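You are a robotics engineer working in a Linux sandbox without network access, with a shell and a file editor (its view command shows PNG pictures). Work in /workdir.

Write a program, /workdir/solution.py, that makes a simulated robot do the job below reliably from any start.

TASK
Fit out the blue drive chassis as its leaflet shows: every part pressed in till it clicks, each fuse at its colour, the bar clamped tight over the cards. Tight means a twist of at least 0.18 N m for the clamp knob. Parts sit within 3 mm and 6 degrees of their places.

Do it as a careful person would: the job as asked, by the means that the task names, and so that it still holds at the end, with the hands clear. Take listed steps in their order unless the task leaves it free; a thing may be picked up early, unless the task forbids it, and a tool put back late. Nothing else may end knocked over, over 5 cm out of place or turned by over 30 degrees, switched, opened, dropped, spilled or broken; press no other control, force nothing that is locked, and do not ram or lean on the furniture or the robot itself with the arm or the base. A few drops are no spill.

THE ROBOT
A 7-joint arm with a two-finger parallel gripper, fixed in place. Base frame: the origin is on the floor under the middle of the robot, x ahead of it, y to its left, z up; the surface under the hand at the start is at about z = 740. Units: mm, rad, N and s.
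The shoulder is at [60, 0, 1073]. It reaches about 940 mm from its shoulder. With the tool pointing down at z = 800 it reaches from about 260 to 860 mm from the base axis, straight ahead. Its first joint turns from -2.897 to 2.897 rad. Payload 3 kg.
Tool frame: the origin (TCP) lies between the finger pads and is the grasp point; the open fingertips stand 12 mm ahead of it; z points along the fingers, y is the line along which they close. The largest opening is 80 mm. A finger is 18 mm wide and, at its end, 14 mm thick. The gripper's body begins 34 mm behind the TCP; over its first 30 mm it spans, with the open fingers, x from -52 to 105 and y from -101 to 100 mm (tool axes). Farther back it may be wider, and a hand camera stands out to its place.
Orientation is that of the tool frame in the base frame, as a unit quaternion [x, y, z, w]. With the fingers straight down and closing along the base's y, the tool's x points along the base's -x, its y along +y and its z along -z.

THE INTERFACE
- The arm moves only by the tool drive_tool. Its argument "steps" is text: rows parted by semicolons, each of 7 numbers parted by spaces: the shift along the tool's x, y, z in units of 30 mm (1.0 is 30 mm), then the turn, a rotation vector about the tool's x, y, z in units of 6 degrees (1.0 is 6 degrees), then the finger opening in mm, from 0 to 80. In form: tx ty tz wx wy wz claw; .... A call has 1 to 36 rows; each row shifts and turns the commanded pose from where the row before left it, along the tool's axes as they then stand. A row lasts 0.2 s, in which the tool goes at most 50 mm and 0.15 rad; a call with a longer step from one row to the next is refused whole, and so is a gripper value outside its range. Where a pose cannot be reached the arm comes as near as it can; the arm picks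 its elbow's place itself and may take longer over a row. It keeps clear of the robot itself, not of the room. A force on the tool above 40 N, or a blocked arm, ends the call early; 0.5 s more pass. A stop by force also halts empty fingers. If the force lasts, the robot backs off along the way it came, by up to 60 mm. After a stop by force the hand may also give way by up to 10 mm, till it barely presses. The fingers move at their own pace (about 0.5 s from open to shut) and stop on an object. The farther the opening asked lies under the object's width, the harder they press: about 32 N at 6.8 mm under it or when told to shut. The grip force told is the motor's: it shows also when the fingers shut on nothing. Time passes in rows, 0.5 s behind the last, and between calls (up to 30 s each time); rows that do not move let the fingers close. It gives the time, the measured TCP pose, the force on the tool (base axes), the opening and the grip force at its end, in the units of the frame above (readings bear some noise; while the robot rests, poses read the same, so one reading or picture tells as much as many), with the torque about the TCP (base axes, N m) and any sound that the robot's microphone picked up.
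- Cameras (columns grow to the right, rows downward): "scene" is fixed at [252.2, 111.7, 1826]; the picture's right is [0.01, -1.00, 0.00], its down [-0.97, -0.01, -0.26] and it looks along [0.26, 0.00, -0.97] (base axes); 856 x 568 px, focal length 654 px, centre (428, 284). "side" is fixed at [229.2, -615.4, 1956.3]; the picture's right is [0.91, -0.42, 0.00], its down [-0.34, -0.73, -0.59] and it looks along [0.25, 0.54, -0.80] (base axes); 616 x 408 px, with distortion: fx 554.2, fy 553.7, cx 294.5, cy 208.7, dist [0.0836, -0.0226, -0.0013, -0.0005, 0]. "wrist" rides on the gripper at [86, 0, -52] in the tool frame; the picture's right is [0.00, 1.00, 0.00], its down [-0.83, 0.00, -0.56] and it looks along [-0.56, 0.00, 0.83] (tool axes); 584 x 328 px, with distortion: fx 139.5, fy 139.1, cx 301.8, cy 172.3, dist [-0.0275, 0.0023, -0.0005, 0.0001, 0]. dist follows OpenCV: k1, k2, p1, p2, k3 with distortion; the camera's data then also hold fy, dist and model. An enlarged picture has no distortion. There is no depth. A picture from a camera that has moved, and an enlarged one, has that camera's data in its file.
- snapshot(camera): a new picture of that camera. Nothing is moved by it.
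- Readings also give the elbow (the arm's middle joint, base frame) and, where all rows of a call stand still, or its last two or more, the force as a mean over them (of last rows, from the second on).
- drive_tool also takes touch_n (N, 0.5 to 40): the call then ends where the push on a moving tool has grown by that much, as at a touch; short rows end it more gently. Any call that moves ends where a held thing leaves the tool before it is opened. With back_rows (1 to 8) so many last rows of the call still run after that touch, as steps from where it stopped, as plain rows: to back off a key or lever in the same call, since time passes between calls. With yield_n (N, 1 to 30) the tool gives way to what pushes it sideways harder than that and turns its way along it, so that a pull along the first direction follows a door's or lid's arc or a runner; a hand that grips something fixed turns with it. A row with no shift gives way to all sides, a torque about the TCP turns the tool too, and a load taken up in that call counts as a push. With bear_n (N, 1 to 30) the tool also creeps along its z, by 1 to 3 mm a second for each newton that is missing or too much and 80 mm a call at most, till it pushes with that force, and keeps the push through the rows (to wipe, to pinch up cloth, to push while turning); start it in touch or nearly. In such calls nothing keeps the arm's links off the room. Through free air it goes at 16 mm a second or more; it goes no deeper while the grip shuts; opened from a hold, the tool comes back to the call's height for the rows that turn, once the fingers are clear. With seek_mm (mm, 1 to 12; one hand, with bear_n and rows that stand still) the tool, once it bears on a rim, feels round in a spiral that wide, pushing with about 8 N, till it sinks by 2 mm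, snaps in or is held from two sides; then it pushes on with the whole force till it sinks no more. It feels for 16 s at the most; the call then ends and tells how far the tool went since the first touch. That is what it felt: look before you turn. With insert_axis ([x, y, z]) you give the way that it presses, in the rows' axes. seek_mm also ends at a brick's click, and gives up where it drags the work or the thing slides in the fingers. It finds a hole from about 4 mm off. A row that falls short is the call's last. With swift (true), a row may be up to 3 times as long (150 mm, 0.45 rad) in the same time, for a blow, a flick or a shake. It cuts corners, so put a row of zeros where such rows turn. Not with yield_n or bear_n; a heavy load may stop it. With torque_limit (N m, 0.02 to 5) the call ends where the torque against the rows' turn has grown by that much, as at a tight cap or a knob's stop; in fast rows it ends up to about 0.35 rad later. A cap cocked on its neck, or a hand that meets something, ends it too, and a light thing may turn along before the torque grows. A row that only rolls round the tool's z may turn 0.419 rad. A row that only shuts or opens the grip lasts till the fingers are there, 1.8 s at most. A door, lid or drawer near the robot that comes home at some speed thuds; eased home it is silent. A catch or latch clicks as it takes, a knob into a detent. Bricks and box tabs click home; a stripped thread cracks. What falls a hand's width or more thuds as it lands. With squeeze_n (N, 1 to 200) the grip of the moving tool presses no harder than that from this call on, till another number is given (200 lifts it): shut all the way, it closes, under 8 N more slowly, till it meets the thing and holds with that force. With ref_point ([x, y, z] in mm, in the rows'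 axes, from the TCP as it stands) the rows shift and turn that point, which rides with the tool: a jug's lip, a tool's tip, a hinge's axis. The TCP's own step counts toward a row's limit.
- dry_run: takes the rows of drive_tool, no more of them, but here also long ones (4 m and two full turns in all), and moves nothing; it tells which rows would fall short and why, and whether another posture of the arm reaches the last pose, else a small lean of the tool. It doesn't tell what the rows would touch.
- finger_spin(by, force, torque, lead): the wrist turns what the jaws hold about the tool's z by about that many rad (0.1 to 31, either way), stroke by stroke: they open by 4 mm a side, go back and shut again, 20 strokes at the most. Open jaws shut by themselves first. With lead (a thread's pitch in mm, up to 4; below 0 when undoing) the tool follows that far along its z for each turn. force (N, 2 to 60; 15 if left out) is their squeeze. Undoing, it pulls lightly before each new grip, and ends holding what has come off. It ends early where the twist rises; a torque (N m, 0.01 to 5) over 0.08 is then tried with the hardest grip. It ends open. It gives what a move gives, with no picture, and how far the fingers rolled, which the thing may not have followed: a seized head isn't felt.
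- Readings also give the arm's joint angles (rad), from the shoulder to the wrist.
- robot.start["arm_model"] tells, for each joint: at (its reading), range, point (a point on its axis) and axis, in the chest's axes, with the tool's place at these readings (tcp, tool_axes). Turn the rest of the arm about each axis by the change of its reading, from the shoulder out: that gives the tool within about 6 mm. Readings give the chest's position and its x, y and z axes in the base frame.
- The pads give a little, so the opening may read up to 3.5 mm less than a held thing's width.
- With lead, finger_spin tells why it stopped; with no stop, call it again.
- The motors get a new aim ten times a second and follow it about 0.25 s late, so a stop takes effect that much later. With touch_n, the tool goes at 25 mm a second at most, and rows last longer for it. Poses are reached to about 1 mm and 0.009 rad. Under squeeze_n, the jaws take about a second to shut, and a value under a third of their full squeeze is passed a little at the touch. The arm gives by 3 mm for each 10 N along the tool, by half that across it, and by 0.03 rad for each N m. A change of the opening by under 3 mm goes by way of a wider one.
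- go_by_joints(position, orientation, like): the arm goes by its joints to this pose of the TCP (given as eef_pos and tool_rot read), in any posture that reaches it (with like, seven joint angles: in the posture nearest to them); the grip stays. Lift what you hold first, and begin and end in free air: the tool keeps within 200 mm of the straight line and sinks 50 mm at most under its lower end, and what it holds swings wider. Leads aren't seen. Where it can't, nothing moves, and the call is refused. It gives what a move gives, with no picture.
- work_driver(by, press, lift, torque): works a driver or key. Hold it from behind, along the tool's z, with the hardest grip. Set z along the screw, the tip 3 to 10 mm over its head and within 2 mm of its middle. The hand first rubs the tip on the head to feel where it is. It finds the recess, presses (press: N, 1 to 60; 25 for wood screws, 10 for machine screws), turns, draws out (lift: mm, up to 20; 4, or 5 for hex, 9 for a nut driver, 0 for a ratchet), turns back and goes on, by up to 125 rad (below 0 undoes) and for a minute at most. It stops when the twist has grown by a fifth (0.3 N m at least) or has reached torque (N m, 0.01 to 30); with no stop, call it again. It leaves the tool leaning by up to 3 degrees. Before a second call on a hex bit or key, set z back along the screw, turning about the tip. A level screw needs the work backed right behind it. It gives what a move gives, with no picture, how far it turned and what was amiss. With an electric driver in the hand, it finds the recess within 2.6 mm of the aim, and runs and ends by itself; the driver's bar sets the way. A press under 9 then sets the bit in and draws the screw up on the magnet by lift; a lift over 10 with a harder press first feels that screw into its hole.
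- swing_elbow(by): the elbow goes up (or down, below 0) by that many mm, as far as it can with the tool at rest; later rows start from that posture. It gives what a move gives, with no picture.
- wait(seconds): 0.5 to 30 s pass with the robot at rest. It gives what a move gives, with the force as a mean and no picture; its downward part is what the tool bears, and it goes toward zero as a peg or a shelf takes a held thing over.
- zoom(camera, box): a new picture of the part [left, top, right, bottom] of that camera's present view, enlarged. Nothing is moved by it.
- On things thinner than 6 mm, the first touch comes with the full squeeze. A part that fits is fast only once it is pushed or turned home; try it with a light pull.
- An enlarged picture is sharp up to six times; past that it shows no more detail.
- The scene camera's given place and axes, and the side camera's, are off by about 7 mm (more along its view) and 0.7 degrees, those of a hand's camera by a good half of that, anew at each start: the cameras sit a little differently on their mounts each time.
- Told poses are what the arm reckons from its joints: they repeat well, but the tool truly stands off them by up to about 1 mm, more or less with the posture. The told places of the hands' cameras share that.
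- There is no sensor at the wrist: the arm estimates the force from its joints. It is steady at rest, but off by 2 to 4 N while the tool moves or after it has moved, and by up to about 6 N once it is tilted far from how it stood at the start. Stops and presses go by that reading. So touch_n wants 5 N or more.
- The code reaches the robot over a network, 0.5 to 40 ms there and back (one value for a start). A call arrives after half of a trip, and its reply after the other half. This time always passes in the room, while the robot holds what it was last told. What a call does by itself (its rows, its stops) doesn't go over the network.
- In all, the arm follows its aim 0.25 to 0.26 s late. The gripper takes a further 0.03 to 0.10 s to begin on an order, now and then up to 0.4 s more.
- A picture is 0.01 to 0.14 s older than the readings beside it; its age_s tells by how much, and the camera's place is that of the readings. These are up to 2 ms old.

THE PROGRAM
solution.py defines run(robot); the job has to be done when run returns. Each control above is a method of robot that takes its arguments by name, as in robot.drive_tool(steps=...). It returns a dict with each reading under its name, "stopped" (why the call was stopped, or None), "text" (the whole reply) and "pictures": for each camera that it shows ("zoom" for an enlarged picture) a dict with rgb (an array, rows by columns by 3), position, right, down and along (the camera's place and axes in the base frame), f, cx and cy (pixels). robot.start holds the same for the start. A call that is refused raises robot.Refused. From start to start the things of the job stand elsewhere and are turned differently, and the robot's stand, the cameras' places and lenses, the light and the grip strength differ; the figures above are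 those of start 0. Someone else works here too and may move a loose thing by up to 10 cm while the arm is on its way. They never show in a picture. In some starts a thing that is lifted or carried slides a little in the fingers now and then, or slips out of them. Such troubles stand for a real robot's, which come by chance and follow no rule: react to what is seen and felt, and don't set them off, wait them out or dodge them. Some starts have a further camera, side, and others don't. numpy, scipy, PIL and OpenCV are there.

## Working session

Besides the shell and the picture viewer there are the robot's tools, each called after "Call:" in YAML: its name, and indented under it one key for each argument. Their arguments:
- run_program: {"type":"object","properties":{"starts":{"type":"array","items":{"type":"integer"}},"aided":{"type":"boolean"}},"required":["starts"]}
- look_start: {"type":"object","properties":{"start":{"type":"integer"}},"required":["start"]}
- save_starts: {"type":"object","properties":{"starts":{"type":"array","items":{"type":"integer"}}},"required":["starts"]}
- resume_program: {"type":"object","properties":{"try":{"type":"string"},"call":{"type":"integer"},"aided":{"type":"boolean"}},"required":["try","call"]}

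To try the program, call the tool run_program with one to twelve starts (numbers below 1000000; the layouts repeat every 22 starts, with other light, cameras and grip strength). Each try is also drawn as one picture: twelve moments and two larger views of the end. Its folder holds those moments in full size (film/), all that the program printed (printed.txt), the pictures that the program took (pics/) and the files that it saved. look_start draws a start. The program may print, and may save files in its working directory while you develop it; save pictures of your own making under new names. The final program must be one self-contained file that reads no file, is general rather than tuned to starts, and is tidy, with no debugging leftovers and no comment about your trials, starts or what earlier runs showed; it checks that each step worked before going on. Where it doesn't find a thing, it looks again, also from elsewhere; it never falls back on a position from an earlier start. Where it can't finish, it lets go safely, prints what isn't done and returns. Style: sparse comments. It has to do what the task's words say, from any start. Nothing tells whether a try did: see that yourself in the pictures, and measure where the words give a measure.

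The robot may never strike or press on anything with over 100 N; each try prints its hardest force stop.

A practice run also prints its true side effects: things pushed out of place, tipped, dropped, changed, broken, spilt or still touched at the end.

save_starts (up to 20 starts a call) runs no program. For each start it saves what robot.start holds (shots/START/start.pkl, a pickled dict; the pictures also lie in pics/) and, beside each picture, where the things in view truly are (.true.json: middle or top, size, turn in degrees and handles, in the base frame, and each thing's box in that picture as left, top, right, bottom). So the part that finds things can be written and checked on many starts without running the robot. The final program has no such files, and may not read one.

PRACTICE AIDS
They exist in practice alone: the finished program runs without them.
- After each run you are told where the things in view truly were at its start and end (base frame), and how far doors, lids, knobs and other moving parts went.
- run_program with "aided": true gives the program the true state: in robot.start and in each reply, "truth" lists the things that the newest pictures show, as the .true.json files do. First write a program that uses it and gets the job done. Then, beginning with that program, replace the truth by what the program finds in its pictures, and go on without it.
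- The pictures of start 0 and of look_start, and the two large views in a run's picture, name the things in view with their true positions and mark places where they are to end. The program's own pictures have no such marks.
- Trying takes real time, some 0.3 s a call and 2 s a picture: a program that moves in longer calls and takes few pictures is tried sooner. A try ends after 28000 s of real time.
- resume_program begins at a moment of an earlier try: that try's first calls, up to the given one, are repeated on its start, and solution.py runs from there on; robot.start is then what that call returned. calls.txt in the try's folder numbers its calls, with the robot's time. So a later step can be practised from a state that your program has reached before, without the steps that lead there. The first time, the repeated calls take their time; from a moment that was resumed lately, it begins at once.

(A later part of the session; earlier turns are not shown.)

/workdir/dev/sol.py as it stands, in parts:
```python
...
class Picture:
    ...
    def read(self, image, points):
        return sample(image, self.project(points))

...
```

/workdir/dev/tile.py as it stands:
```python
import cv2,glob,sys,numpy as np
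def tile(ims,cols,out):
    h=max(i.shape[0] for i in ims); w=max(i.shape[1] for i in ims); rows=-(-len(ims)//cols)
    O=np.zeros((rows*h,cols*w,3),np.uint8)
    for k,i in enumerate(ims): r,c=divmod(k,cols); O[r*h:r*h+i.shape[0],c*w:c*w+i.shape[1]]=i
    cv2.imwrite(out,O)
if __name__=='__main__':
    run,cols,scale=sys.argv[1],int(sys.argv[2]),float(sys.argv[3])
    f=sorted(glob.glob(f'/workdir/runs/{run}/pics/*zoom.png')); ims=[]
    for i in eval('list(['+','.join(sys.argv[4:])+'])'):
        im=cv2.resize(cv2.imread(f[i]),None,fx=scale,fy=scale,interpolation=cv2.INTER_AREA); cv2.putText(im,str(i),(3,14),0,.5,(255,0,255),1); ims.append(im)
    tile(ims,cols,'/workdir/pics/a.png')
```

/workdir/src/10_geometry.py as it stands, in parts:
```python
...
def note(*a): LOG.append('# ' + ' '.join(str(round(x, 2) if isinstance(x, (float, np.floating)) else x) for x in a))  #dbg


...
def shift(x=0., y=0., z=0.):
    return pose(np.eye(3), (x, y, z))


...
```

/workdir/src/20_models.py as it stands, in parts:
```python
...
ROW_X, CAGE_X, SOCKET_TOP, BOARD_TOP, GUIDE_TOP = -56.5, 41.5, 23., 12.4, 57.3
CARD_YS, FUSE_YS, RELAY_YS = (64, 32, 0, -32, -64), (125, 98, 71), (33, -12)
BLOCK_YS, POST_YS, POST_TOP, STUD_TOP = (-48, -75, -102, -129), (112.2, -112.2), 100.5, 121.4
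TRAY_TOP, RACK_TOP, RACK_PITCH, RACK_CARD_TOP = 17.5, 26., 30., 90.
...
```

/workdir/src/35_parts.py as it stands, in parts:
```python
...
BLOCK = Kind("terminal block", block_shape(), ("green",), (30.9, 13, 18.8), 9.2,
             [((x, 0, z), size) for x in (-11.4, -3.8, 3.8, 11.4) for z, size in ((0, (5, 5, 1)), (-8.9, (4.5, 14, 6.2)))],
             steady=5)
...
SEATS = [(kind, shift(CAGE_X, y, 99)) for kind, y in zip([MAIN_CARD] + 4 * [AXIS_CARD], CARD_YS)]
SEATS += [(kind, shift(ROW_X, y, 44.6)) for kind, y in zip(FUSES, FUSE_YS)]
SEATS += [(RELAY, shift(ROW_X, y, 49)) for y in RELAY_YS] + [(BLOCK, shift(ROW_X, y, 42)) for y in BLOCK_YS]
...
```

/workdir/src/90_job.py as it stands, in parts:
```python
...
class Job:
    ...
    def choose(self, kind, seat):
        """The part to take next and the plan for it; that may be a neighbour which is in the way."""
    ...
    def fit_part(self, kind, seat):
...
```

```bash
cd /workdir; cat src/65_finder.py src/70_planner.py
```

```text
class Finder:
    """Keeps the scene's list of parts true."""
    SURVEY = ((-240, 310), (-240, 90), (-240, -130), (-240, -350), (-60, -390), (110, -360),
              (80, -170), (-60, -170), (-60, 180), (-50, 360), (90, 250))
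    SURE, LIKELY = .62, .4

    def __init__(self, cell):
        self.cell, self.scene = cell, cell.scene

    def survey(self):
        for x, y in self.SURVEY:
            self.cell.look(np.array([x, y, 0.]), 390, 2.4, yaws=[0])

    def take_stock(self):
        scene = self.scene
        self.survey()
        overview = list(scene.pictures)
        scene.find_fixtures()
        self.find_cards()
        scene.clutter = clutter_map(overview, scene.solids(), scene.clutter)
        if self.find_bar():
            scene.fixtures["rests"] = (RESTS, scene.parts[-1].T)
        self.search(SMALL_PARTS)
        scene.clutter = clutter_map(overview, scene.solids(), scene.clutter)

    def missing(self, kind):
        return sum(wanted is kind for wanted, _ in SEATS) - sum(part.kind is kind for part in self.scene.parts)

    def add(self, part):
        note("found", part.kind.name, part.middle, "up", part.T[2, :3], "yaw", heading(part.T[:3, 0]), "merit", part.merit)  #dbg
        self.scene.parts.append(part)
        return part

    def find_cards(self):
        """Finds the cards, which lean a little in their slots, and the rack by them."""
        rack, foot = self.scene.spot_rack(), shift(z=-76)
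        slots = [shift(0, k * RACK_PITCH, RACK_CARD_TOP) for k in range(-2, 3)]
        views = self.cell.views(apply(rack, 60 * Z), 3, 280, 3)
        cards = [Part(AXIS_CARD, rack @ slot) for slot in slots]
        for reach in (7, 2):
            for i, slot in enumerate(slots):
                others = RACK.placed(rack) + [solid for card in cards if card is not cards[i] for solid in card.solids]
                top = apply(rack @ slot, -5 * Z)[None]
                kind = max(CARDS, key=lambda kind: sum(p.read(p.mask(kind.colours[0]), top)[0] for p in views))
                guesses = [slide_onto(kind.shape, rack @ slot @ foot @ turn(X, angle) @ inv(foot), picture, reach, others)
                           for angle in (-2.2, 2.2) for picture in views]
                tries = [refine(kind, T, views, others, (1.5, 1.5, .7, .02, .01, .03), (2, 1.2, .8)) for T in guesses]
                cards[i] = max(tries + [cards[i]], key=lambda card: card.merit)
            off = np.median([untwist(inv(rack @ slot @ foot) @ card.T @ foot) for card, slot in zip(cards, slots)], 0)
            rack = rack @ twist(off * (1, 1, 0, 0, 0, 1))
        self.scene.fixtures["rack"] = (RACK, rack)
        self.accept(card for card in cards if card.merit > .2)

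    def find_bar(self):
        scene, area = self.scene, grid(-420, 280, -520, 440, 2)
        for level in (20, 8):
            T = spot_flat(BAR.shape, level, scene.pictures, area, range(0, 180, 2))
            T, _ = fit(BAR.shape, T, scene.pictures, (5, 5, 6, .03, .04, .03), (4, 3, 2, 1.5), scene.solids())
            if self.confirm(Part(BAR, T)):
                return True
        return False

    def confirm(self, guess):
        """Adds a part that stands about where it was thought to."""
        views = self.cell.views(guess.middle, 3, *((270, 2.6) if guess.kind is BAR else ()))
        part = views and refine(guess.kind, guess.T, views, self.scene.around(guess.middle))
        note("confirm", guess.kind.name, guess.middle, part and part.merit)  #dbg
        return part and part.merit > (self.SURE if part.kind in SMALL_PARTS else self.LIKELY) and self.add(part)

    def examine(self, point, kinds):
        """The part that best explains close pictures of a point."""
        scene, best = self.scene, None
        for count in (3, 5):
            views = self.cell.views(point, count)
            if not views:
                break
            tries = [locate(kind, point, views, scene.around(point), scene.floors(kind, point)) for kind in kinds]
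            for part, _ in tries:
                part.merit -= .08 * np.clip(scene.overlap(part) - 2, 0, 6)
            best, lead = max(tries, key=lambda found: found[0].merit)
            note("examine", point, [(p.kind.name, round(p.merit, 2), round(l, 2)) for p, l in tries], [v.number for v in views])  #dbg
            if best.merit < .2 or best.merit > self.SURE and lead > .03:
                break
            point = best.middle
        return best

    def search(self, kinds, near=None):
        """Examines the spots of the right colours until no part of these kinds is missing."""
        for colour in dict.fromkeys(kind.colours[0] for kind in kinds):
            rivals = [kind for kind in SMALL_PARTS + CARDS if kind.colours[0] == colour]
            wanted, reserve = [kind for kind in kinds if kind in rivals], []
            spots = self.scene.candidates(colour, near)[:sum(map(self.missing, rivals)) + 5]
            note("spots", colour, [p.round().astype(int).tolist() for p in spots])  #dbg
            for point in spots:
                if any(map(self.missing, wanted)) and self.is_new(point):
                    part = self.examine(point, rivals)
                    if part and part.merit > self.LIKELY:
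                        reserve.append(part)
                        self.accept([part] if part.merit > self.SURE else [])
            self.accept(sorted(reserve, key=lambda part: -part.merit))

    def is_new(self, point):
        return all(part.solids[0].outside(point) > 2 for part in self.scene.parts)

    def accept(self, parts):
        for part in parts:
            if self.missing(part.kind) and self.is_new(part.middle):
                self.add(part)

    def find_again(self, part):
        """Looks for a part where it was last known, then round about, then all over."""
        kind, point = part.kind, part.middle
        self.scene.parts.remove(part)
        missing = self.missing(kind)
        if self.confirm(part):
            return
        if kind is not BAR:
            found = self.examine(point, [kind])
            self.accept([found] if found and found.merit > self.SURE else [])
        if self.missing(kind) == missing:
            eyes = []
            for _ in range(4):
                picture = self.cell.look(point * (1, 1, 0), 340, 1.9, eyes)
                eyes += [picture.eye] if picture else []
            self.find(kind, point)
        if self.missing(kind) == missing:
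            self.survey()
            self.find(kind)

    def find(self, kind, near=None):
        if kind is BAR:
            self.find_bar()
        else:
            self.search([kind], near)


# ---------------------------------------------------------------- choosing grasps and places

STEEPEST, DETOUR = 56, 9.
PROUD = {BLOCK: 6.5, KNOB: 0.}


@dataclass
class Grasps:
    """Tool poses in a part's frame, the width that each must span, and the risk in each."""
    poses: np.ndarray
    widths: np.ndarray
    risks: np.ndarray

    def __getitem__(self, which):
        return Grasps(self.poses[which], self.widths[which], self.risks[which])

    def thinned(self):
        """The indices of a few of the best grasps from each direction."""
        families = {}
        for i in np.argsort(self.risks):
            families.setdefault(tuple(self.poses[i, :3, :3].round(2).ravel()), []).append(i)
        return np.array([i for members in families.values() for i in members[:7:3]][:600])


@lru_cache(None)
def grasps_of(kind):
    """All the ways to have both pads on the body and nothing else against the hand."""
    pad = grid(-8, 9, -5, 11, 1).reshape(-1, 3)[:, (0, 2, 1)]
    offsets = np.array([shift(x, 0, z) for x in range(-10, 11, 2) for z in range(-22, 3)])
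    holds = np.concatenate([turn(Y, angle) @ DOWN @ offsets for angle in range(-180, 180, 5)])
    x, _, z = np.moveaxis(apply(holds, pad).astype(np.float32), -1, 0)
    (length, width, height), overall = kind.size, -kind.shape.corners[:, 2].min()
    sides = [(shift(*kind.middle), 9 if kind.round else length, height, width, 0)]
    if not kind.round and kind is not BAR:
        sides.append((shift(*kind.middle) @ turn(Z, 90), width, height, length, 2.5))
    if kind in SMALL_PARTS and not kind.round:
        sides.append((shift(z=-overall / 2) @ turn(X, 90), length, width, overall, 5))
    rows = []
    for side, (frame, breadth, depth, span, risk) in enumerate(sides):
        touching = (abs(x) <= breadth / 2) & (abs(z) <= depth / 2)
        area = touching.sum(1) + 1e-3
        risks = risk + 2 * np.maximum(min(200, .9 * area.max()) / area - 1, 0)
        risks += .2 * abs((x * touching).sum(1) / area) + .02 * abs(holds[:, 0, 3])
        firm = (area > 35) & ((side < 2) | (np.hypot(abs(x) - 5, z).min(1) < .8))
        poses, risks = frame @ holds[firm], risks[firm]
        across, along, ahead = np.moveaxis(apply(inv(poses), kind.skin[::2]), -1, 0)
        clear = ~((abs(across) < 10) & (abs(along) > span / 2 + .5) & (ahead < 13) | (abs(across) < 25) & (ahead < -30)).any(1)
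        rows += [(turn(Z, yaw) @ poses[clear] @ turn(Z, roll), np.full(clear.sum(), span), risks[clear])
                 for yaw in range(0, 180 if kind.round else 1, 36) for roll in (0, 180)]
    return Grasps(*(np.concatenate(column) for column in zip(*rows)))


def spans(part, tools):
    """How wide the fingers have to be to pass the body."""
    x, y, z = np.moveaxis(apply(inv(tools) @ part.T, part.kind.shape.solids[0].skin(5)), -1, 0)
    return 2 * (abs(y) * ((abs(x) < 12) & (z < 15))).max(-1)


def steepness(tools):
    return 180 - lean(tools)


def approach(tool):
    """The way up and out of a grasp, between the pads."""
    return unit(Z - tool[2, 1] * tool[:3, 1])


@dataclass
class Plan:
    """Place is the part's pose where it is let go; pick is the tool's pose where it is taken."""
    cost: float
    index: int
    place: np.ndarray
    home: bool
    grasp: np.ndarray = None
    pick: np.ndarray = None
    span: float = 0.
    opening: float = 0.


class Planner:
    """Finds the safest way to a seat: straight there, or by way of a rest for a better grasp."""

    def __init__(self, cell):
        self.cell, self.scene = cell, cell.scene
        self.least = {}

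    def hazard(self, ground, tools, openings, care=1.):
        """For each tool pose, the risk of touching something or falling short, and the fingers' spare room."""
        slack = self.cell.arm.linkage.slack(self.cell.arm.frame @ tools)
        room, risk = np.full(len(tools), -1), np.full(len(tools), np.inf)
        for opening in np.unique(openings.round()):
            same = (openings.round() == opening) & (slack > 3)
            room[same] = ground.finger_room(tools[same], opening)
        palm = ground.palm_room(tools[room >= 0])
        risk[room >= 0] = np.where(palm < 1, np.inf, np.interp(palm, Ground.MARGINS, (0, 12, 6, 3, 1.2, .4, 0)))
        risk += care * np.interp(room, Ground.MARGINS, (7, 4, 2, 1.2, .5, .2, 0)) + np.interp(slack, (3, 10, 30), (4, 1, 0))
        return risk, room

    def free_spots(self, ground, near):
        room = cv2.distanceTransform((ground.height < 1).astype(np.uint8), cv2.DIST_L2, 3)
        points = grid(-330, -140, -300, 300, 10).reshape(-1, 3)
        merit = np.minimum(room.take(ground.cells(points)), 110) - .06 * norm(points - near, axis=1)
        for _ in range(3):
            spot = points[merit.argmax()]
            merit[norm(points - spot, axis=1) < 70] = -np.inf
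            yield spot

    def holders(self, part):
        """Empty places that keep a part upright, as poses of its body's bottom."""
        tray, rack = self.scene.place_of("tray"), self.scene.place_of("rack")
        places = []
        if part.kind in FUSES and tray is not None:
            places = [tray @ shift(x, y, TRAY_TOP) for x, y in TRAY_POCKETS]
        if part.kind in CARDS and rack is not None:
            places = [rack @ shift(0, k * RACK_PITCH, RACK_CARD_TOP - part.kind.size[2]) for k in range(-2, 3)]
        others = [solid for other in self.scene.parts if other is not part for solid in other.solids]
        return [T for T in places if all(solid.outside(T[:3, 3]) > 12 for solid in others)]

    def rests(self, part, ground):
        """Poses in which to set a part down for another grasp, and what each costs."""
        kind, rests = part.kind, []
        for holder, yaw in product(self.holders(part), (0, 180)):
            for angle in (0, 5, -5, 9, -9, 13, -13) if kind in FUSES else (0,):
                T = holder @ turn(Z, yaw) @ shift(z=.08 * abs(angle)) @ turn(X, angle) @ shift(z=kind.size[2])
                rests.append((T, DETOUR + (angle / 8) ** 2))
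        ways = [(Z, 1 if kind.steady else 5, kind.steady), (-Z, 6, 0)]
        ways += [(up, 3.5, 12) for up in (Y, -Y)] + [(up, 4, 6) for up in (X, -X)]
        spots = list(self.free_spots(ground, part.middle))
        for up, detours, slack in ways:
            leans = [(X, 0)] + [(axis, share * slack) for axis in (X, Y) for share in (-1, -.5, .5, 1) if slack]
            for axis, angle in leans:
                T = turn(axis, angle) @ upright_on(up) @ shift(*-kind.middle)
                T = shift(z=-apply(T, kind.shape.corners)[:, 2].min()) @ T
                cost = detours * DETOUR + 2.5 * (angle / (slack or 1)) ** 2
                rests += [(shift(*spot) @ turn(Z, yaw) @ T, cost + .3 * rank)
                          for rank, spot in enumerate(spots) for yaw in range(0, 360, 30)]
        return (np.array(column) for column in zip(*rests))

    def can_right(self, kind, T, ground):
        """Whether the hand would have room for the steep grasp that stands the part up from this pose."""
        tool = shift(*apply(T, kind.middle) * (1, 1, 0) + 17 * Z) @ turn(Z, heading(T[:3, 2])) @ turn(Y, 46) @ DOWN
        return abs(T[2, 2]) > .8 or (ground.hand_room(shift(z=6) @ tool[None], 40)[0] >= 3
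                                     and self.cell.can_hold(tool, ground) is not None)

    def pair(self, kind, grasps, places, costs, ground, home, usable, bound=99.):
        """The best of the grasps with the best of the places, if they cost less than the bound."""
        raised = shift(z=PROUD.get(kind, 4.) if home else 0) @ places
        tilts = np.degrees(np.arccos(np.clip(-places[:, 2, :3] @ grasps.poses[:, :3, 2].T, -1, 1)))
        i, j = np.nonzero(tilts < STEEPEST)
        palms = apply(grasps.poses, PALM.corners[:40])
        above = np.einsum("nk,npk->np", raised[i, 2, :3], palms[j]).min(1) + raised[i, 2, 3] > 1
        i, j = i[above], j[above]
        floors = costs[i] + grasps.risks[j] + (tilts[i, j] / (10 if home else 35)) ** 2
        floors += 12 * (home and kind is KNOB) * (tilts[i, j] > 3)
        order, best = np.argsort(floors)[:30000], None
        for first in range(0, len(order), 600):
            batch = order[first:first + 600]
            if floors[batch[0]] > bound:
                break
            tools = raised[i[batch]] @ grasps.poses[j[batch]]
            totals = floors[batch] + self.hazard(ground, tools, grasps.widths[j[batch]] + 2.4, .4 if home else 1)[0]
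            totals += abs(np.arctan2(tools[:, 1, 0], -tools[:, 0, 0])) / (1 if home else 7)
            for k in np.argsort(totals)[:60]:
                place, index = places[i[batch[k]]], j[batch[k]]
                if totals[k] < bound and usable(index) and self.cell.can_hold(tools[k], ground) is not None:
                    if self.can_right(kind, place, ground):
                        best, bound = Plan(totals[k], index, place, home, grasps.poses[index]), totals[k]
        return best

    def homeward(self, kind, seat, grasps, ground, usable):
        """The best way into the seat; its cost is counted from that of the ideal grasp."""
        period = 36 if kind.round else 180 if kind.symmetric else 360
        seats = np.array([seat @ turn(Z, yaw) for yaw in range(0, 360, period)])
        key = seat.tobytes()
        if key not in self.least:
            ideal = self.pair(kind, grasps_of(kind), seats[:1], np.zeros(1), ground, True, lambda index: True)
            self.least[key] = ideal.cost if ideal else 0
        return self.pair(kind, grasps, seats, np.full(len(seats), -self.least[key]), ground, True, usable)

    def place(self, part, seat, grasps, usable=lambda index: True):
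        """The best of the grasps, and where to let go with it."""
        ground = self.scene.ground(part)
        plan = None if seat is None else self.homeward(part.kind, seat, grasps, ground, usable)
        if plan is None or plan.cost > DETOUR + grasps.risks.min():
            few = grasps.thinned()
            detour = self.pair(part.kind, grasps[few], *self.rests(part, ground), ground, False,
                               lambda index: usable(few[index]), plan.cost if plan else 99)
            if detour:
                plan, detour.index = detour, few[detour.index]
        return plan

    def plan(self, part, seat, turns=(0,), shunned=()):
        """How to take a part and where to let it go. The closing fingers may level it, or turn it by these angles."""
        ground = self.scene.ground(part)
        up = np.eye(3)[abs(part.T[2, :3]).argmax()]
        levelling = swing(part.T[:3, :3] @ up * np.sign(part.T[2, :3] @ up), Z)
        rows = []
        for nudge in [np.radians(angle) * Z for angle in turns] + [levelling] * int(norm(levelling) > .03):
            nudged, grasps = shift(*part.middle) @ spin(nudge) @ shift(*-part.middle) @ part.T, grasps_of(part.kind)
            grasps = grasps[grasps.poses[:, :3, 2] @ nudged[2, :3] < -np.cos(np.radians(STEEPEST))]
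            grasps = grasps[ground.under(apply(nudged @ grasps.poses, 12 * Z)) < apply(nudged @ grasps.poses, 12 * Z)[:, 2]]
            tools = nudged @ grasps.poses
            widths = spans(part, tools) if nudge.any() else grasps.widths
            risks, room = self.hazard(ground, tools, widths + 3)
            risks += grasps.risks + (steepness(tools) / 35) ** 2 + 12 * norm(nudge) + 15 * abs(tools[:, 2, 1])
            for tool in shunned:
                risks += 4 * (abs(tools - tool)[:, :3, :3].max((1, 2)) < .2) * (norm((tools - tool)[:, :3, 3], axis=1) < 12)
            columns = grasps.poses, grasps.widths, risks, tools, widths + 3 + np.clip(room, 0, 9)
            rows.append([column[np.isfinite(risks)] for column in columns])
        *columns, tools, openings = (np.concatenate(column) for column in zip(*rows))

        @lru_cache(None)
        def usable(i):
            way_in = np.array([shift(*approach(tools[i]) * back) @ tools[i] for back in (6, 15, 30)])
            return ground.finger_room(way_in, openings[i]).min() >= 0 and self.cell.can_hold(tools[i], ground) is not None

        plan = self.place(part, seat, Grasps(*columns), usable) if len(tools) else None
        if plan:
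            plan.pick, plan.span, plan.opening = tools[plan.index], columns[1][plan.index], openings[plan.index]
        return plan
```

```bash
cd /workdir; cat src/80_hand.py src/90_job.py; cat build.sh; cat dev/off.py
```

```text
# ---------------------------------------------------------------- handling parts

class Hand:
    """Takes a part, keeps an eye on how it sits in the fingers, and lets it go."""

    def __init__(self, cell):
        self.cell, self.arm, self.scene = cell, cell.arm, cell.scene

    def feel_down(self, way, force=12.):
        """Moves till something is met, and tells how much of the way is left."""
        arm = self.arm
        goal, before = arm.aim[:3, 3] + way, arm.force
        for _ in range(3):
            stopped = arm.nudge(goal - arm.aim[:3, 3], 5, touch_n=force)
            self.cell.check_load()
            if not stopped or norm(arm.force - before) > 5:
                break
        return unit(way) @ (goal - arm.tool[:3, 3])

    def sight(self, part):
        """The part as a picture from just above shows it; raises if it is no longer there."""
        picture = self.arm.photograph(part.middle, 2 if part.kind is BAR else 3.5)
        shape, others, upward = part.kind.shape, self.scene.around(part.middle, part), part.T[2, :3] ** 2
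        spread = np.r_[1.5 - 1.2 * upward, .015 + .025 * upward]
        tries = [fit(shape, T, [picture], spread, (2, 1.2, .8, .6), others)[0]
                 for T in (part.T, slide_onto(shape, part.T, picture, 5, others))]
        marks = [support(shape, T, picture, others) for T in tries]
        best = int(marks[1].sum() > 1.2 * marks[0].sum())
        note("sight", picture.number, part.kind.name, untwist(inv(part.T) @ tries[best]) * (1, 1, 1, 57, 57, 57), len(marks[best]), marks[best].mean())  #dbg
        if len(marks[best]) < 30:
            return part.T
        if marks[best].mean() < .4 or norm(apply(tries[best], part.kind.middle) - part.middle) > 3.5:
            part.doubted = True
            raise Trouble(f"the {part.kind.name} is no longer where it was")
        return tries[best]

    def take(self, part, plan):
        arm, up = self.arm, approach(plan.pick)
        tips = apply(plan.pick, finger_skin(round(plan.opening)))[:, 2].min()
        rise = up * max(4, (apply(part.T, part.kind.shape.corners)[:, 2].max() + 3 - tips) / up[2])
        self.cell.travel(shift(*rise + 14 * Z) @ plan.pick, plan.opening)
        pick = self.sight(part) @ inv(part.T) @ plan.pick
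        self.scene.pictures, part.doubted = [], True
        arm.move(shift(*rise) @ pick)
        arm.settle(shift(*rise) @ pick, within=.4 if plan.opening < plan.span + 8 else .8)
        short = self.feel_down(-rise)
        if short < 3:
            arm.grip(0)
        if short >= 3 or not plan.span - 4.5 < arm.width < plan.opening - 1:
            arm.grip(max(plan.opening, arm.width + 3.3) if short < 3 else plan.opening)
            arm.nudge(rise + 10 * Z, 8)
            raise Trouble(f"the fingers did not get hold of the {part.kind.name}")
        part.grasp = plan.grasp @ twist(untwist(inv(pick) @ arm.tool) * (1, 0, 1, 0, 1, 0))
        self.cell.load = part
        self.cell.follow(between(arm.aim, shift(z=part.kind.sink + 12) @ arm.aim, 8) + [shift(z=part.kind.sink + 12) @ arm.aim] * 2)
        self.inspect(part)

    def inspect(self, part):
        """Measures how the part sits in the fingers; returns the picture and how far that has changed."""
        kind, closing = part.kind, abs(part.grasp[:3, 1])
        picture = self.arm.photograph(apply(self.arm.tool @ inv(part.grasp), kind.shape.corners.mean(0)),
                                      2.6 if kind in SMALL_PARTS else 1.7)
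        spread = np.r_[1.2 - closing, .006 + .04 * closing]

        def change(T):
            return norm(apply(T, kind.shape.corners) - apply(picture.tool @ inv(part.grasp), kind.shape.corners), axis=1).max()

        def best_of(slides):
            starts = [picture.tool @ twist((x, 0, z, 0, np.radians(angle), 0)) @ inv(part.grasp) for x, z, angle in slides]
            tries = [fit(kind.shape, T, [picture], spread, (2, 1.2, .8, .6))[0] for T in starts]
            return max(((agreement(kind.shape, [T], [picture]) - .012 * min(change(T), 8), T) for T in tries), key=lambda t: t[0])

        merit, T = best_of(product((0, -2.5, 2.5), (0, 2.5, 5), (0, -7, 7)))
        if merit < .4:
            merit, T = max([(merit, T), best_of(product(range(-8, 9, 4), range(-2, 15, 4), range(-45, 46, 15)))], key=lambda t: t[0])
        moved = change(T)
        note("in hand", picture.number, kind.name, untwist(inv(picture.tool) @ T @ part.grasp) * (1, 1, 1, 57, 57, 57), "merit", merit, "moved", moved)  #dbg
        INHAND.append((picture.number, kind.name, T))  #dbg
        if merit > .25:
            part.grasp = inv(T) @ picture.tool
        return picture, moved

    def let_go(self, by=3.4):
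        """Opens the fingers and draws them off the part."""
        arm, part = self.arm, self.cell.load
        part.T, part.grasp, part.doubted, self.cell.load = arm.tool @ inv(part.grasp), None, True, None
        arm.grip(arm.width + by)
        tips = apply(arm.tool, finger_skin(round(arm.opening)))[:, 2].min()
        arm.nudge(approach(arm.tool) * max(6, apply(part.T, part.kind.shape.corners)[:, 2].max() + 8 - tips), 6)

    def set_down(self, part, place):
        """Lowers the part onto a rest."""
        arm = self.arm
        above = (3 if place[2, 3] < 30 or part.kind.steady else part.kind.sink + 2) * Z
        arm.move(shift(*above) @ place @ part.grasp)
        arm.settle(shift(*above) @ place @ part.grasp, apply(inv(part.grasp), part.kind.middle), .5)
        left = self.feel_down(-above - .8 * Z, 8)
        note("set down", left)  #dbg
        room = self.scene.ground().finger_room(shift(z=1) @ arm.tool[None], arm.width + 3)[0]
        self.let_go(3.4 + np.clip(room, 0, 8))

    def push_in(self, part, seat):
        """Lowers the part into its seat as far as the fingers can go; tells whether it went in."""
        arm, kind = self.arm, part.kind
        tip = apply(inv(part.grasp), kind.shape.corners[:, 2].min() * Z)
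        arm.move(shift(z=kind.sink + 2) @ seat @ part.grasp)
        arm.settle(shift(z=kind.sink + 2) @ seat @ part.grasp, tip, degrees=.15 if kind is BAR else .5)
        stop = {BLOCK: PROUD[BLOCK] - .5, BAR: 0, KNOB: 2}.get(kind, -4)
        height = stop + self.feel_down((stop - kind.sink - 2) * Z, 12 if kind in (BLOCK, BAR, KNOB) else 18)
        note("pushed to", height, arm.snapped)  #dbg
        if not arm.snapped and kind is not BLOCK and height > {BAR: 6, KNOB: 9.5}.get(kind, 0):
            axis = [round(float(v), 4) for v in -arm.aim[2, :3]]
            arm.drive([arm.aim] * 2, bear_n=10 if kind in (BAR, KNOB) else 25, seek_mm=3, insert_axis=axis)
            arm.aim = arm.tool
            self.cell.check_load()
            height = (arm.tool @ inv(part.grasp) - seat)[2, 3]
            note("sought to", height, arm.snapped)  #dbg
        return arm.snapped or height < {BAR: 6, KNOB: 9.5, BLOCK: kind.sink - 1.8}.get(kind, 2)

    def press(self, part, seat, force):
        """Presses on a part's top with shut fingers."""
        arm = self.arm
        over = shift(*seat[:3, 3] + (12 + PROUD[BLOCK] + 5) * Z) @ DOWN
        self.cell.travel(over, 0)
        arm.settle(over, within=.6)
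        left = self.feel_down(-(PROUD[BLOCK] + 5 + .3 * force) * Z, force)
        note("pressed", left - .3 * force, arm.snapped)  #dbg
        arm.nudge(20 * Z, 10)

    def tighten(self, part, seat):
        """Runs a knob down its stud; tells whether it ended tight."""
        arm = self.arm
        for _ in range(6):
            stopped = arm.take(arm.robot.finger_spin(by=25, force=15, torque=.3, lead=1))
            arm.aim, arm.opening = arm.tool, arm.width
            if stopped:
                return "twist" in stopped
        return False


# ---------------------------------------------------------------- the job

class Job:
    TURNS = (-45, -30, -20, -10, 10, 20, 30)

    def __init__(self, robot):
        self.cell = Cell(robot)
        self.arm, self.scene = self.cell.arm, self.cell.scene
        self.finder, self.planner, self.hand = Finder(self.cell), Planner(self.cell), Hand(self.cell)
        self.shunned, self.done = [], 0

    def loose(self, kind=None):
        return [part for part in self.scene.parts if not part.fitted and kind in (None, part.kind)]

    def choose(self, kind, seat):
        """The part to take next and the plan for it; that may be a neighbour which is in the way."""
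        for part in self.loose():
            if part.doubted:
                self.finder.find_again(part)
        if not self.loose(kind):
            self.finder.survey()
            self.finder.find(kind)
        parts, plans = sorted(self.loose(kind), key=lambda part: lean(part.T)), []
        for turns in ((0,), self.TURNS):
            for part in parts:
                if not plans or plans[0][0].cost > (3 if turns == (0,) else 46):
                    plan = self.planner.plan(part, seat, turns, self.shunned)
                    plans = sorted(plans + [(plan, part)] * bool(plan), key=lambda pair: pair[0].cost)
        if plans:
            return plans[0]
        for part, other in product(parts, self.loose()):
            if other not in parts and norm(other.middle - part.middle) < 110:
                plan = self.planner.plan(other, None, (0,), self.shunned)
                if plan:
                    return plan, other
        raise Trouble(f"no {kind.name} was found where it can be taken")

    def deliver(self, part, seat):
        """Carries the held part to its seat, or to a rest; tells whether it is in the seat."""
        for _ in range(5):
            plan = self.planner.place(part, seat, Grasps(part.grasp[None], np.array([self.arm.width + .6]), np.zeros(1)))
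            place = plan.place if plan else part.T
            note("deliver", plan and plan.cost, plan and plan.home, place[:3, 3], lean(place), steepness(place @ part.grasp))  #dbg
            self.cell.travel(shift(z=part.kind.sink + 7) @ place @ part.grasp)
            picture, moved = self.hand.inspect(part)
            if moved > 3:
                continue
            if not (plan and plan.home):
                self.hand.set_down(part, place)
                return False
            self.arm.snapped = False
            if self.hand.push_in(part, self.chassis_in(picture, part) @ place):
                return True
            self.arm.nudge((part.kind.sink + 5) * Z, 8)
        raise Trouble(f"the {part.kind.name} did not go in")

    def chassis_in(self, picture, held):
        """Where the picture has the chassis, which takes out the arm's error in this posture."""
        others = held.kind.shape.placed(picture.tool @ inv(held.grasp))
        others += [solid for part in self.scene.parts if part.fitted for solid in part.solids]
        T, _ = fit(CHASSIS, np.eye(4), [picture], (1, 1, .6, .002, .002, .003), (2, 1.2, .8, .6), others)
        note("chassis", untwist(T) * (1, 1, 1, 57, 57, 57), agreement(CHASSIS, [T], [picture], others))  #dbg
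        return T if agreement(CHASSIS, [T], [picture], others) > .3 else np.eye(4)

    def fasten(self, part, seat):
        """Lets go of a part that is in its seat and makes it fast; tells whether that worked."""
        if part.kind is KNOB:
            part.T, part.grasp, self.cell.load = seat, None, None
            tight = self.hand.tighten(part, seat)
            self.arm.nudge(25 * Z, 10)
            return tight
        self.hand.let_go()
        for force in (15, 25, 35):
            if part.kind is not BAR and not self.arm.snapped:
                self.hand.press(part, seat, force)
        return part.kind is BAR or self.arm.snapped

    def is_seated(self, part, seat):
        """Whether a picture shows the part at its place."""
        others = self.scene.around(seat[:3, 3], part)
        picture = self.arm.photograph(apply(seat, part.kind.middle), 2 if part.kind is BAR else 3.5)
        T, _ = fit(part.kind.shape, seat, [picture], (.5, .5, 2, .01, .01, .01), (3, 2, 1.2, .8), others)
        marks = support(part.kind.shape, T, picture, others)
        note("seated", picture.number, untwist(inv(seat) @ T) * (1, 1, 1, 57, 57, 57), len(marks), marks.mean())  #dbg
        INHAND.append((picture.number, part.kind.name, T))  #dbg
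        return True

    def recover(self):
        """After a trouble, notes a lost part as such, or sets a held one down."""
        part = self.cell.load
        if part is None:
            return
        if self.arm.width > min(part.kind.size) - 4:
            with suppress(Trouble):
                self.deliver(part, None)
        if self.cell.load is not None and self.arm.width <= min(part.kind.size) - 4:
            T = self.arm.tool @ inv(part.grasp)
            fall = apply(T, part.kind.shape.corners)[:, 2].min() - self.scene.ground().under(T[:3, 3])
            part.T, part.grasp, part.doubted, self.cell.load = shift(z=-max(fall, 0)) @ T, None, True, None
            self.scene.pictures = []

    def fit_part(self, kind, seat):
        for _ in range(9):
            try:
                plan, part = self.choose(kind, seat)
                note("plan", part.kind.name, part.middle, "cost", plan.cost, "home", plan.home, "tilt", steepness(plan.pick), "opening", plan.opening, plan.grasp[:3, 3])  #dbg
                self.shunned.append(plan.pick)
                self.hand.take(part, plan)
                self.shunned.pop()
                if self.deliver(part, seat if part.kind is kind else None):
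                    if self.fasten(part, seat) and self.is_seated(part, seat):
                        part.T, part.fitted, part.doubted = seat, True, False
                        return
            except Trouble as trouble:
                print(f"{self.arm.reading['time_s']:.0f} s: {trouble}")
                note("TROUBLE", trouble)  #dbg
                self.recover()
        raise Trouble(f"gave up on the {kind.name}")

    def work(self):
        self.cell.find_chassis()
        self.finder.take_stock()
        for kind, seat in SEATS:
            self.fit_part(kind, seat)
            self.done += 1
            note("DONE", kind.name, time.process_time())  #dbg

    def withdraw(self):
        self.recover()
        with suppress(Trouble):
            self.cell.travel(shift(-170, 0, 260) @ DOWN)


def run(robot):
    job = Job(robot)
    try:
        job.work()
        print("The chassis is fitted out.")
    except Trouble as trouble:
        print(f"Stopped: {trouble}. Not fitted: {', '.join(kind.name for kind, _ in SEATS[job.done:])}.")
    except Exception: traceback.print_exc()  #dbg
    job.withdraw()
    pickle.dump(dict(frame=job.arm.frame, lens=job.arm.lens, mount=job.arm.mount, shots=SHOTS, inhand=INHAND, clutter=job.scene.clutter[::4, ::4], fix={k: v[1] for k, v in job.scene.fixtures.items()}, parts=[(p.kind.name, p.T, p.merit) for p in job.scene.parts]), open("state.pkl", "wb"))  #dbg
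    open("log.txt", "w").write("\n".join(LOG))  #dbg
#!/bin/bash
cd /workdir
if [ "$1" = dev ]; then cat src/[0-9]*.py $2 > solution.py; else cat src/[0-9]*.py | grep -v '#dbg$' > solution.py; fi
cat src/[0-9]*.py > dev/sol.py
python3 -c "import solution" && wc -l solution.py
import sol, json, glob, pickle, cv2, numpy as np, time
from sol import *
from tile import tile
def run_dir(start, prefix=''):
    return sorted(glob.glob(f'/workdir/runs/{prefix}*_start{start}'))[-1]
def load_run(d):
    st=pickle.load(open(d+'/state.pkl','rb')); P=[]
    for k,(f,(told,T,tool,w)) in enumerate(zip(sorted(glob.glob(d+'/pics/*zoom.png')),st['shots'])):
        j=json.load(open(f[:-3]+'json')); j['rgb']=cv2.imread(f)[...,::-1]; p=Picture(j)
        p.T=inv(st['frame'])@p.told@st['lens']; p.tool=p.T@inv(st['mount']@st['lens']); p.number=k
        p.hand=finger_shape(round(w)).placed(p.tool)+PALM.placed(p.tool)[:1]; P.append(p)
    return st,P
def draw(p,items,k=1.5,others=(),crop=None):
    im=cv2.resize(p.rgb[...,::-1],None,fx=k,fy=k,interpolation=cv2.INTER_CUBIC); im=(255*(im/255.)**.8).astype(np.uint8)
    for shape,T in items:
        _,u,_=visible_edges(shape,T,p,others)
        for q in u: cv2.circle(im,tuple(np.round((q+.5)*k-.5).astype(int)),1,(255,0,255),-1)
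    if crop is not None:
        c=(p.project(crop[0])*k).astype(int); r=crop[1]; im=cv2.copyMakeBorder(im,r,r,r,r,0)
        c=np.clip(c,0,np.array(im.shape[1::-1])-2*r); im=im[c[1]:c[1]+2*r,c[0]:c[0]+2*r].copy()
    return im
def tw(T): return untwist(T)*(1,1,1,57.3,57.3,57.3)

def truth_of(st):
    out=[]
    for t in st['truth']:
        out.append((t['name'],apply(inv(st['frame']),t['centre']),t['yaw']-heading(st['frame'][:3,0]),t['tilt']))
    return out
def crop(p,point,r=110,k=1.):
    im=cv2.resize(p.rgb[...,::-1],None,fx=k,fy=k,interpolation=cv2.INTER_CUBIC); im=(255*(im/255.)**.8).astype(np.uint8)
    c=(p.project(point)*k).astype(int); im=cv2.copyMakeBorder(im,r,r,r,r,0); c=np.clip(c,0,np.array(im.shape[1::-1])-2*r)
    return im[c[1]:c[1]+2*r,c[0]:c[0]+2*r].copy()
```

```bash
cd /workdir; cat dev/tile.py; python3 dev/tile.py runs/014_start0 3 1.0 "*range(116,125)"
```

```text
import cv2,glob,sys,numpy as np
def tile(ims,cols,out):
    h=max(i.shape[0] for i in ims); w=max(i.shape[1] for i in ims); rows=-(-len(ims)//cols)
    O=np.zeros((rows*h,cols*w,3),np.uint8)
    for k,i in enumerate(ims): r,c=divmod(k,cols); O[r*h:r*h+i.shape[0],c*w:c*w+i.shape[1]]=i
    cv2.imwrite(out,O)
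if __name__=='__main__':
    run,cols,scale=sys.argv[1],int(sys.argv[2]),float(sys.argv[3])
    f=sorted(glob.glob(f'/workdir/runs/{run}/pics/*zoom.png')); ims=[]
    for i in eval('list(['+','.join(sys.argv[4:])+'])'):
        im=cv2.resize(cv2.imread(f[i]),None,fx=scale,fy=scale,interpolation=cv2.INTER_AREA); cv2.putText(im,str(i),(3,14),0,.5,(255,0,255),1); ims.append(im)
    tile(ims,cols,'/workdir/pics/a.png')Traceback (most recent call last):
  File "/workdir/dev/tile.py", line 11, in <module>
    im=cv2.resize(cv2.imread(f[i]),None,fx=scale,fy=scale,interpolation=cv2.INTER_AREA); cv2.putText(im,str(i),(3,14),0,.5,(255,0,255),1); ims.append(im)
                             ~^^^
IndexError: list index out of range
```

View /workdir/pics/a.png

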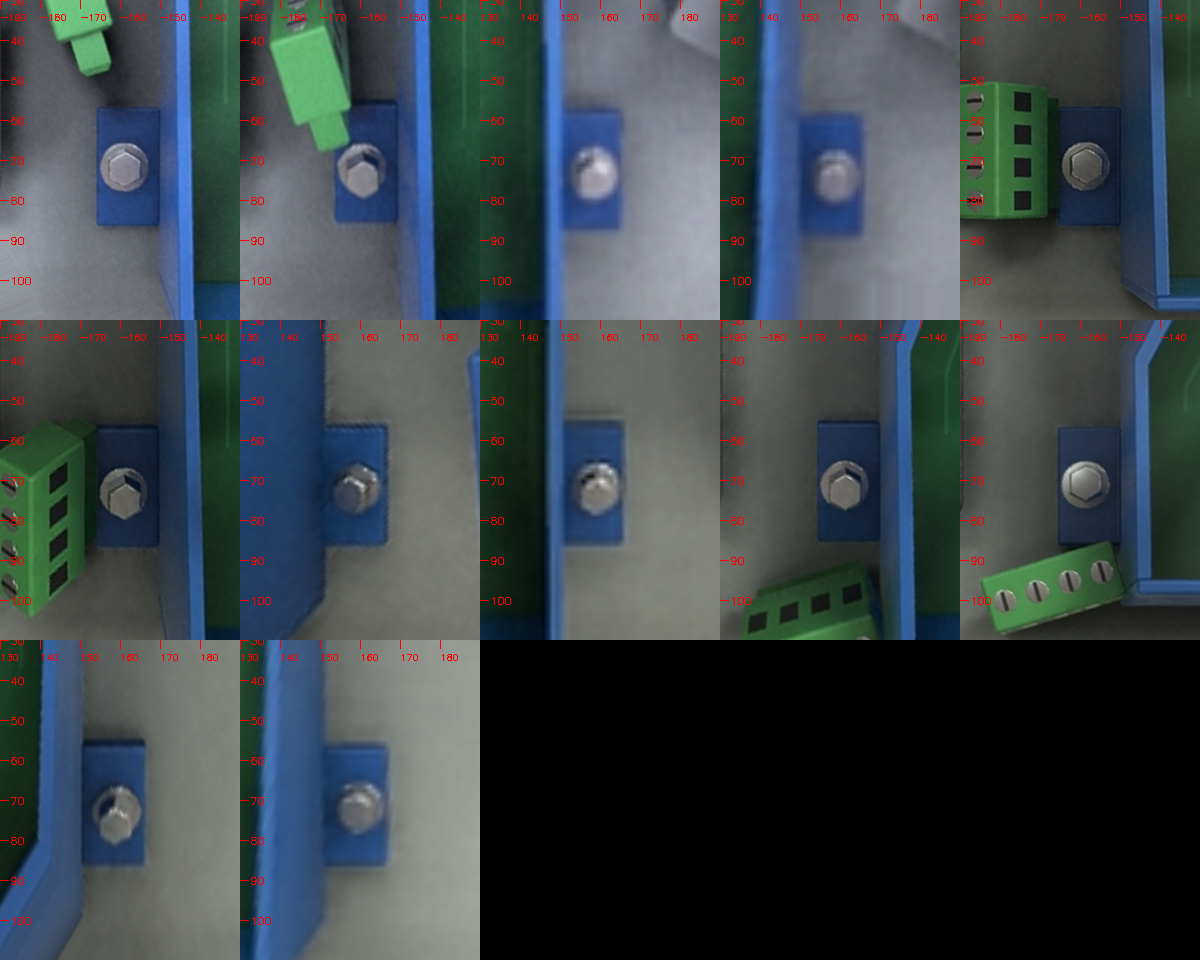

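```bash
cd /workdir; ls runs/014_start0/pics/*zoom.png | wc -l; python3 dev/tile.py 014_start0 3 0.9 "*range(115,124)"
```

```text
277
```

View /workdir/pics/a.png

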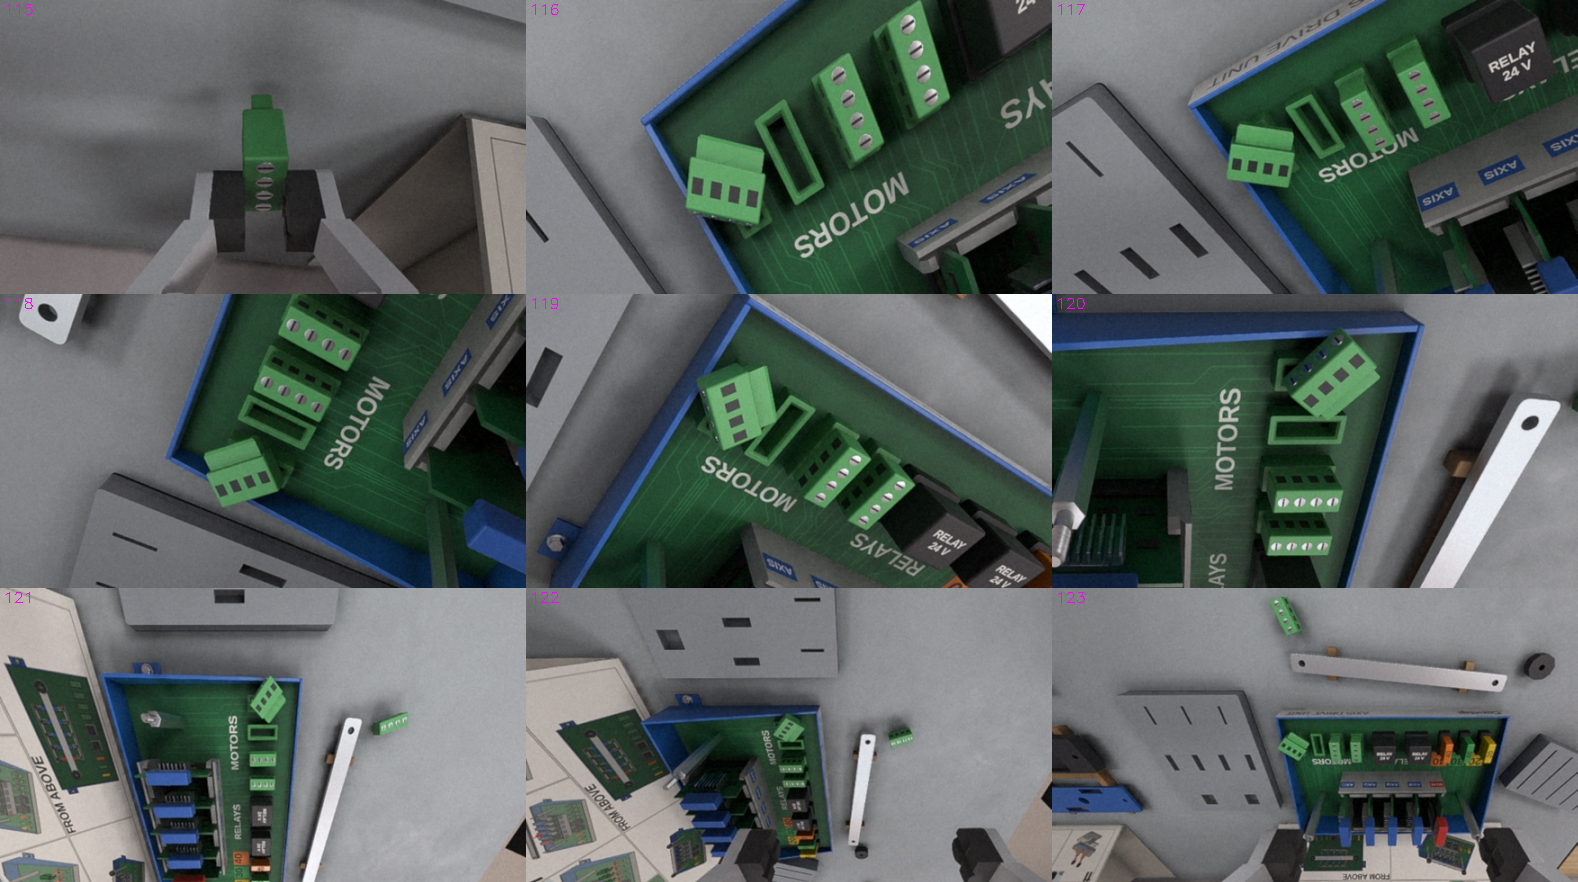

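```bash
cd /workdir; python3 - <<'E'
import re
def sub(f,a,b,n=1):
    s=open(f).read(); assert a in s,(f,a); open(f,'w').write(s.replace(a,b,n))
sub('src/20_models.py','BLOCK_YS, POST_YS, POST_TOP, STUD_TOP = (-48, -75, -102, -129)','BLOCK_YS, POST_YS, POST_TOP, STUD_TOP = (-48, -102, -75, -129)')
sub('src/35_parts.py','shift(ROW_X, y, 44.6)','shift(ROW_X, y, 45.4)')
sub('src/70_planner.py','PROUD = {BLOCK: 6.5,','PROUD = {BLOCK: 7.5,')
sub('src/80_hand.py','BLOCK: kind.sink - 1.8}','BLOCK: kind.sink - 1}')
sub('src/90_job.py','''        for _ in range(9):
            try:
                plan, part = self.choose(kind, seat)
''','''        for _ in range(9):
            plan, part = self.choose(kind, seat)
            try:
''')
sub('src/90_job.py','''            self.fit_part(kind, seat)
            self.done += 1
''','''            try:
                self.fit_part(kind, seat)
            except Trouble as trouble:
                print(trouble)
                note("TROUBLE", trouble)  #dbg
            self.done += 1
''')
E
cat > dev/edit.py <<'E'
def sub(f,a,b,n=1):
    f='/workdir/src/'+f; s=open(f).read(); assert s.count(a)>=1,(f,a); assert n!=1 or s.count(a)==1,(f,a,s.count(a)); open(f,'w').write(s.replace(a,b))
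E
./build.sh dev
```

```text
2138 solution.py
```

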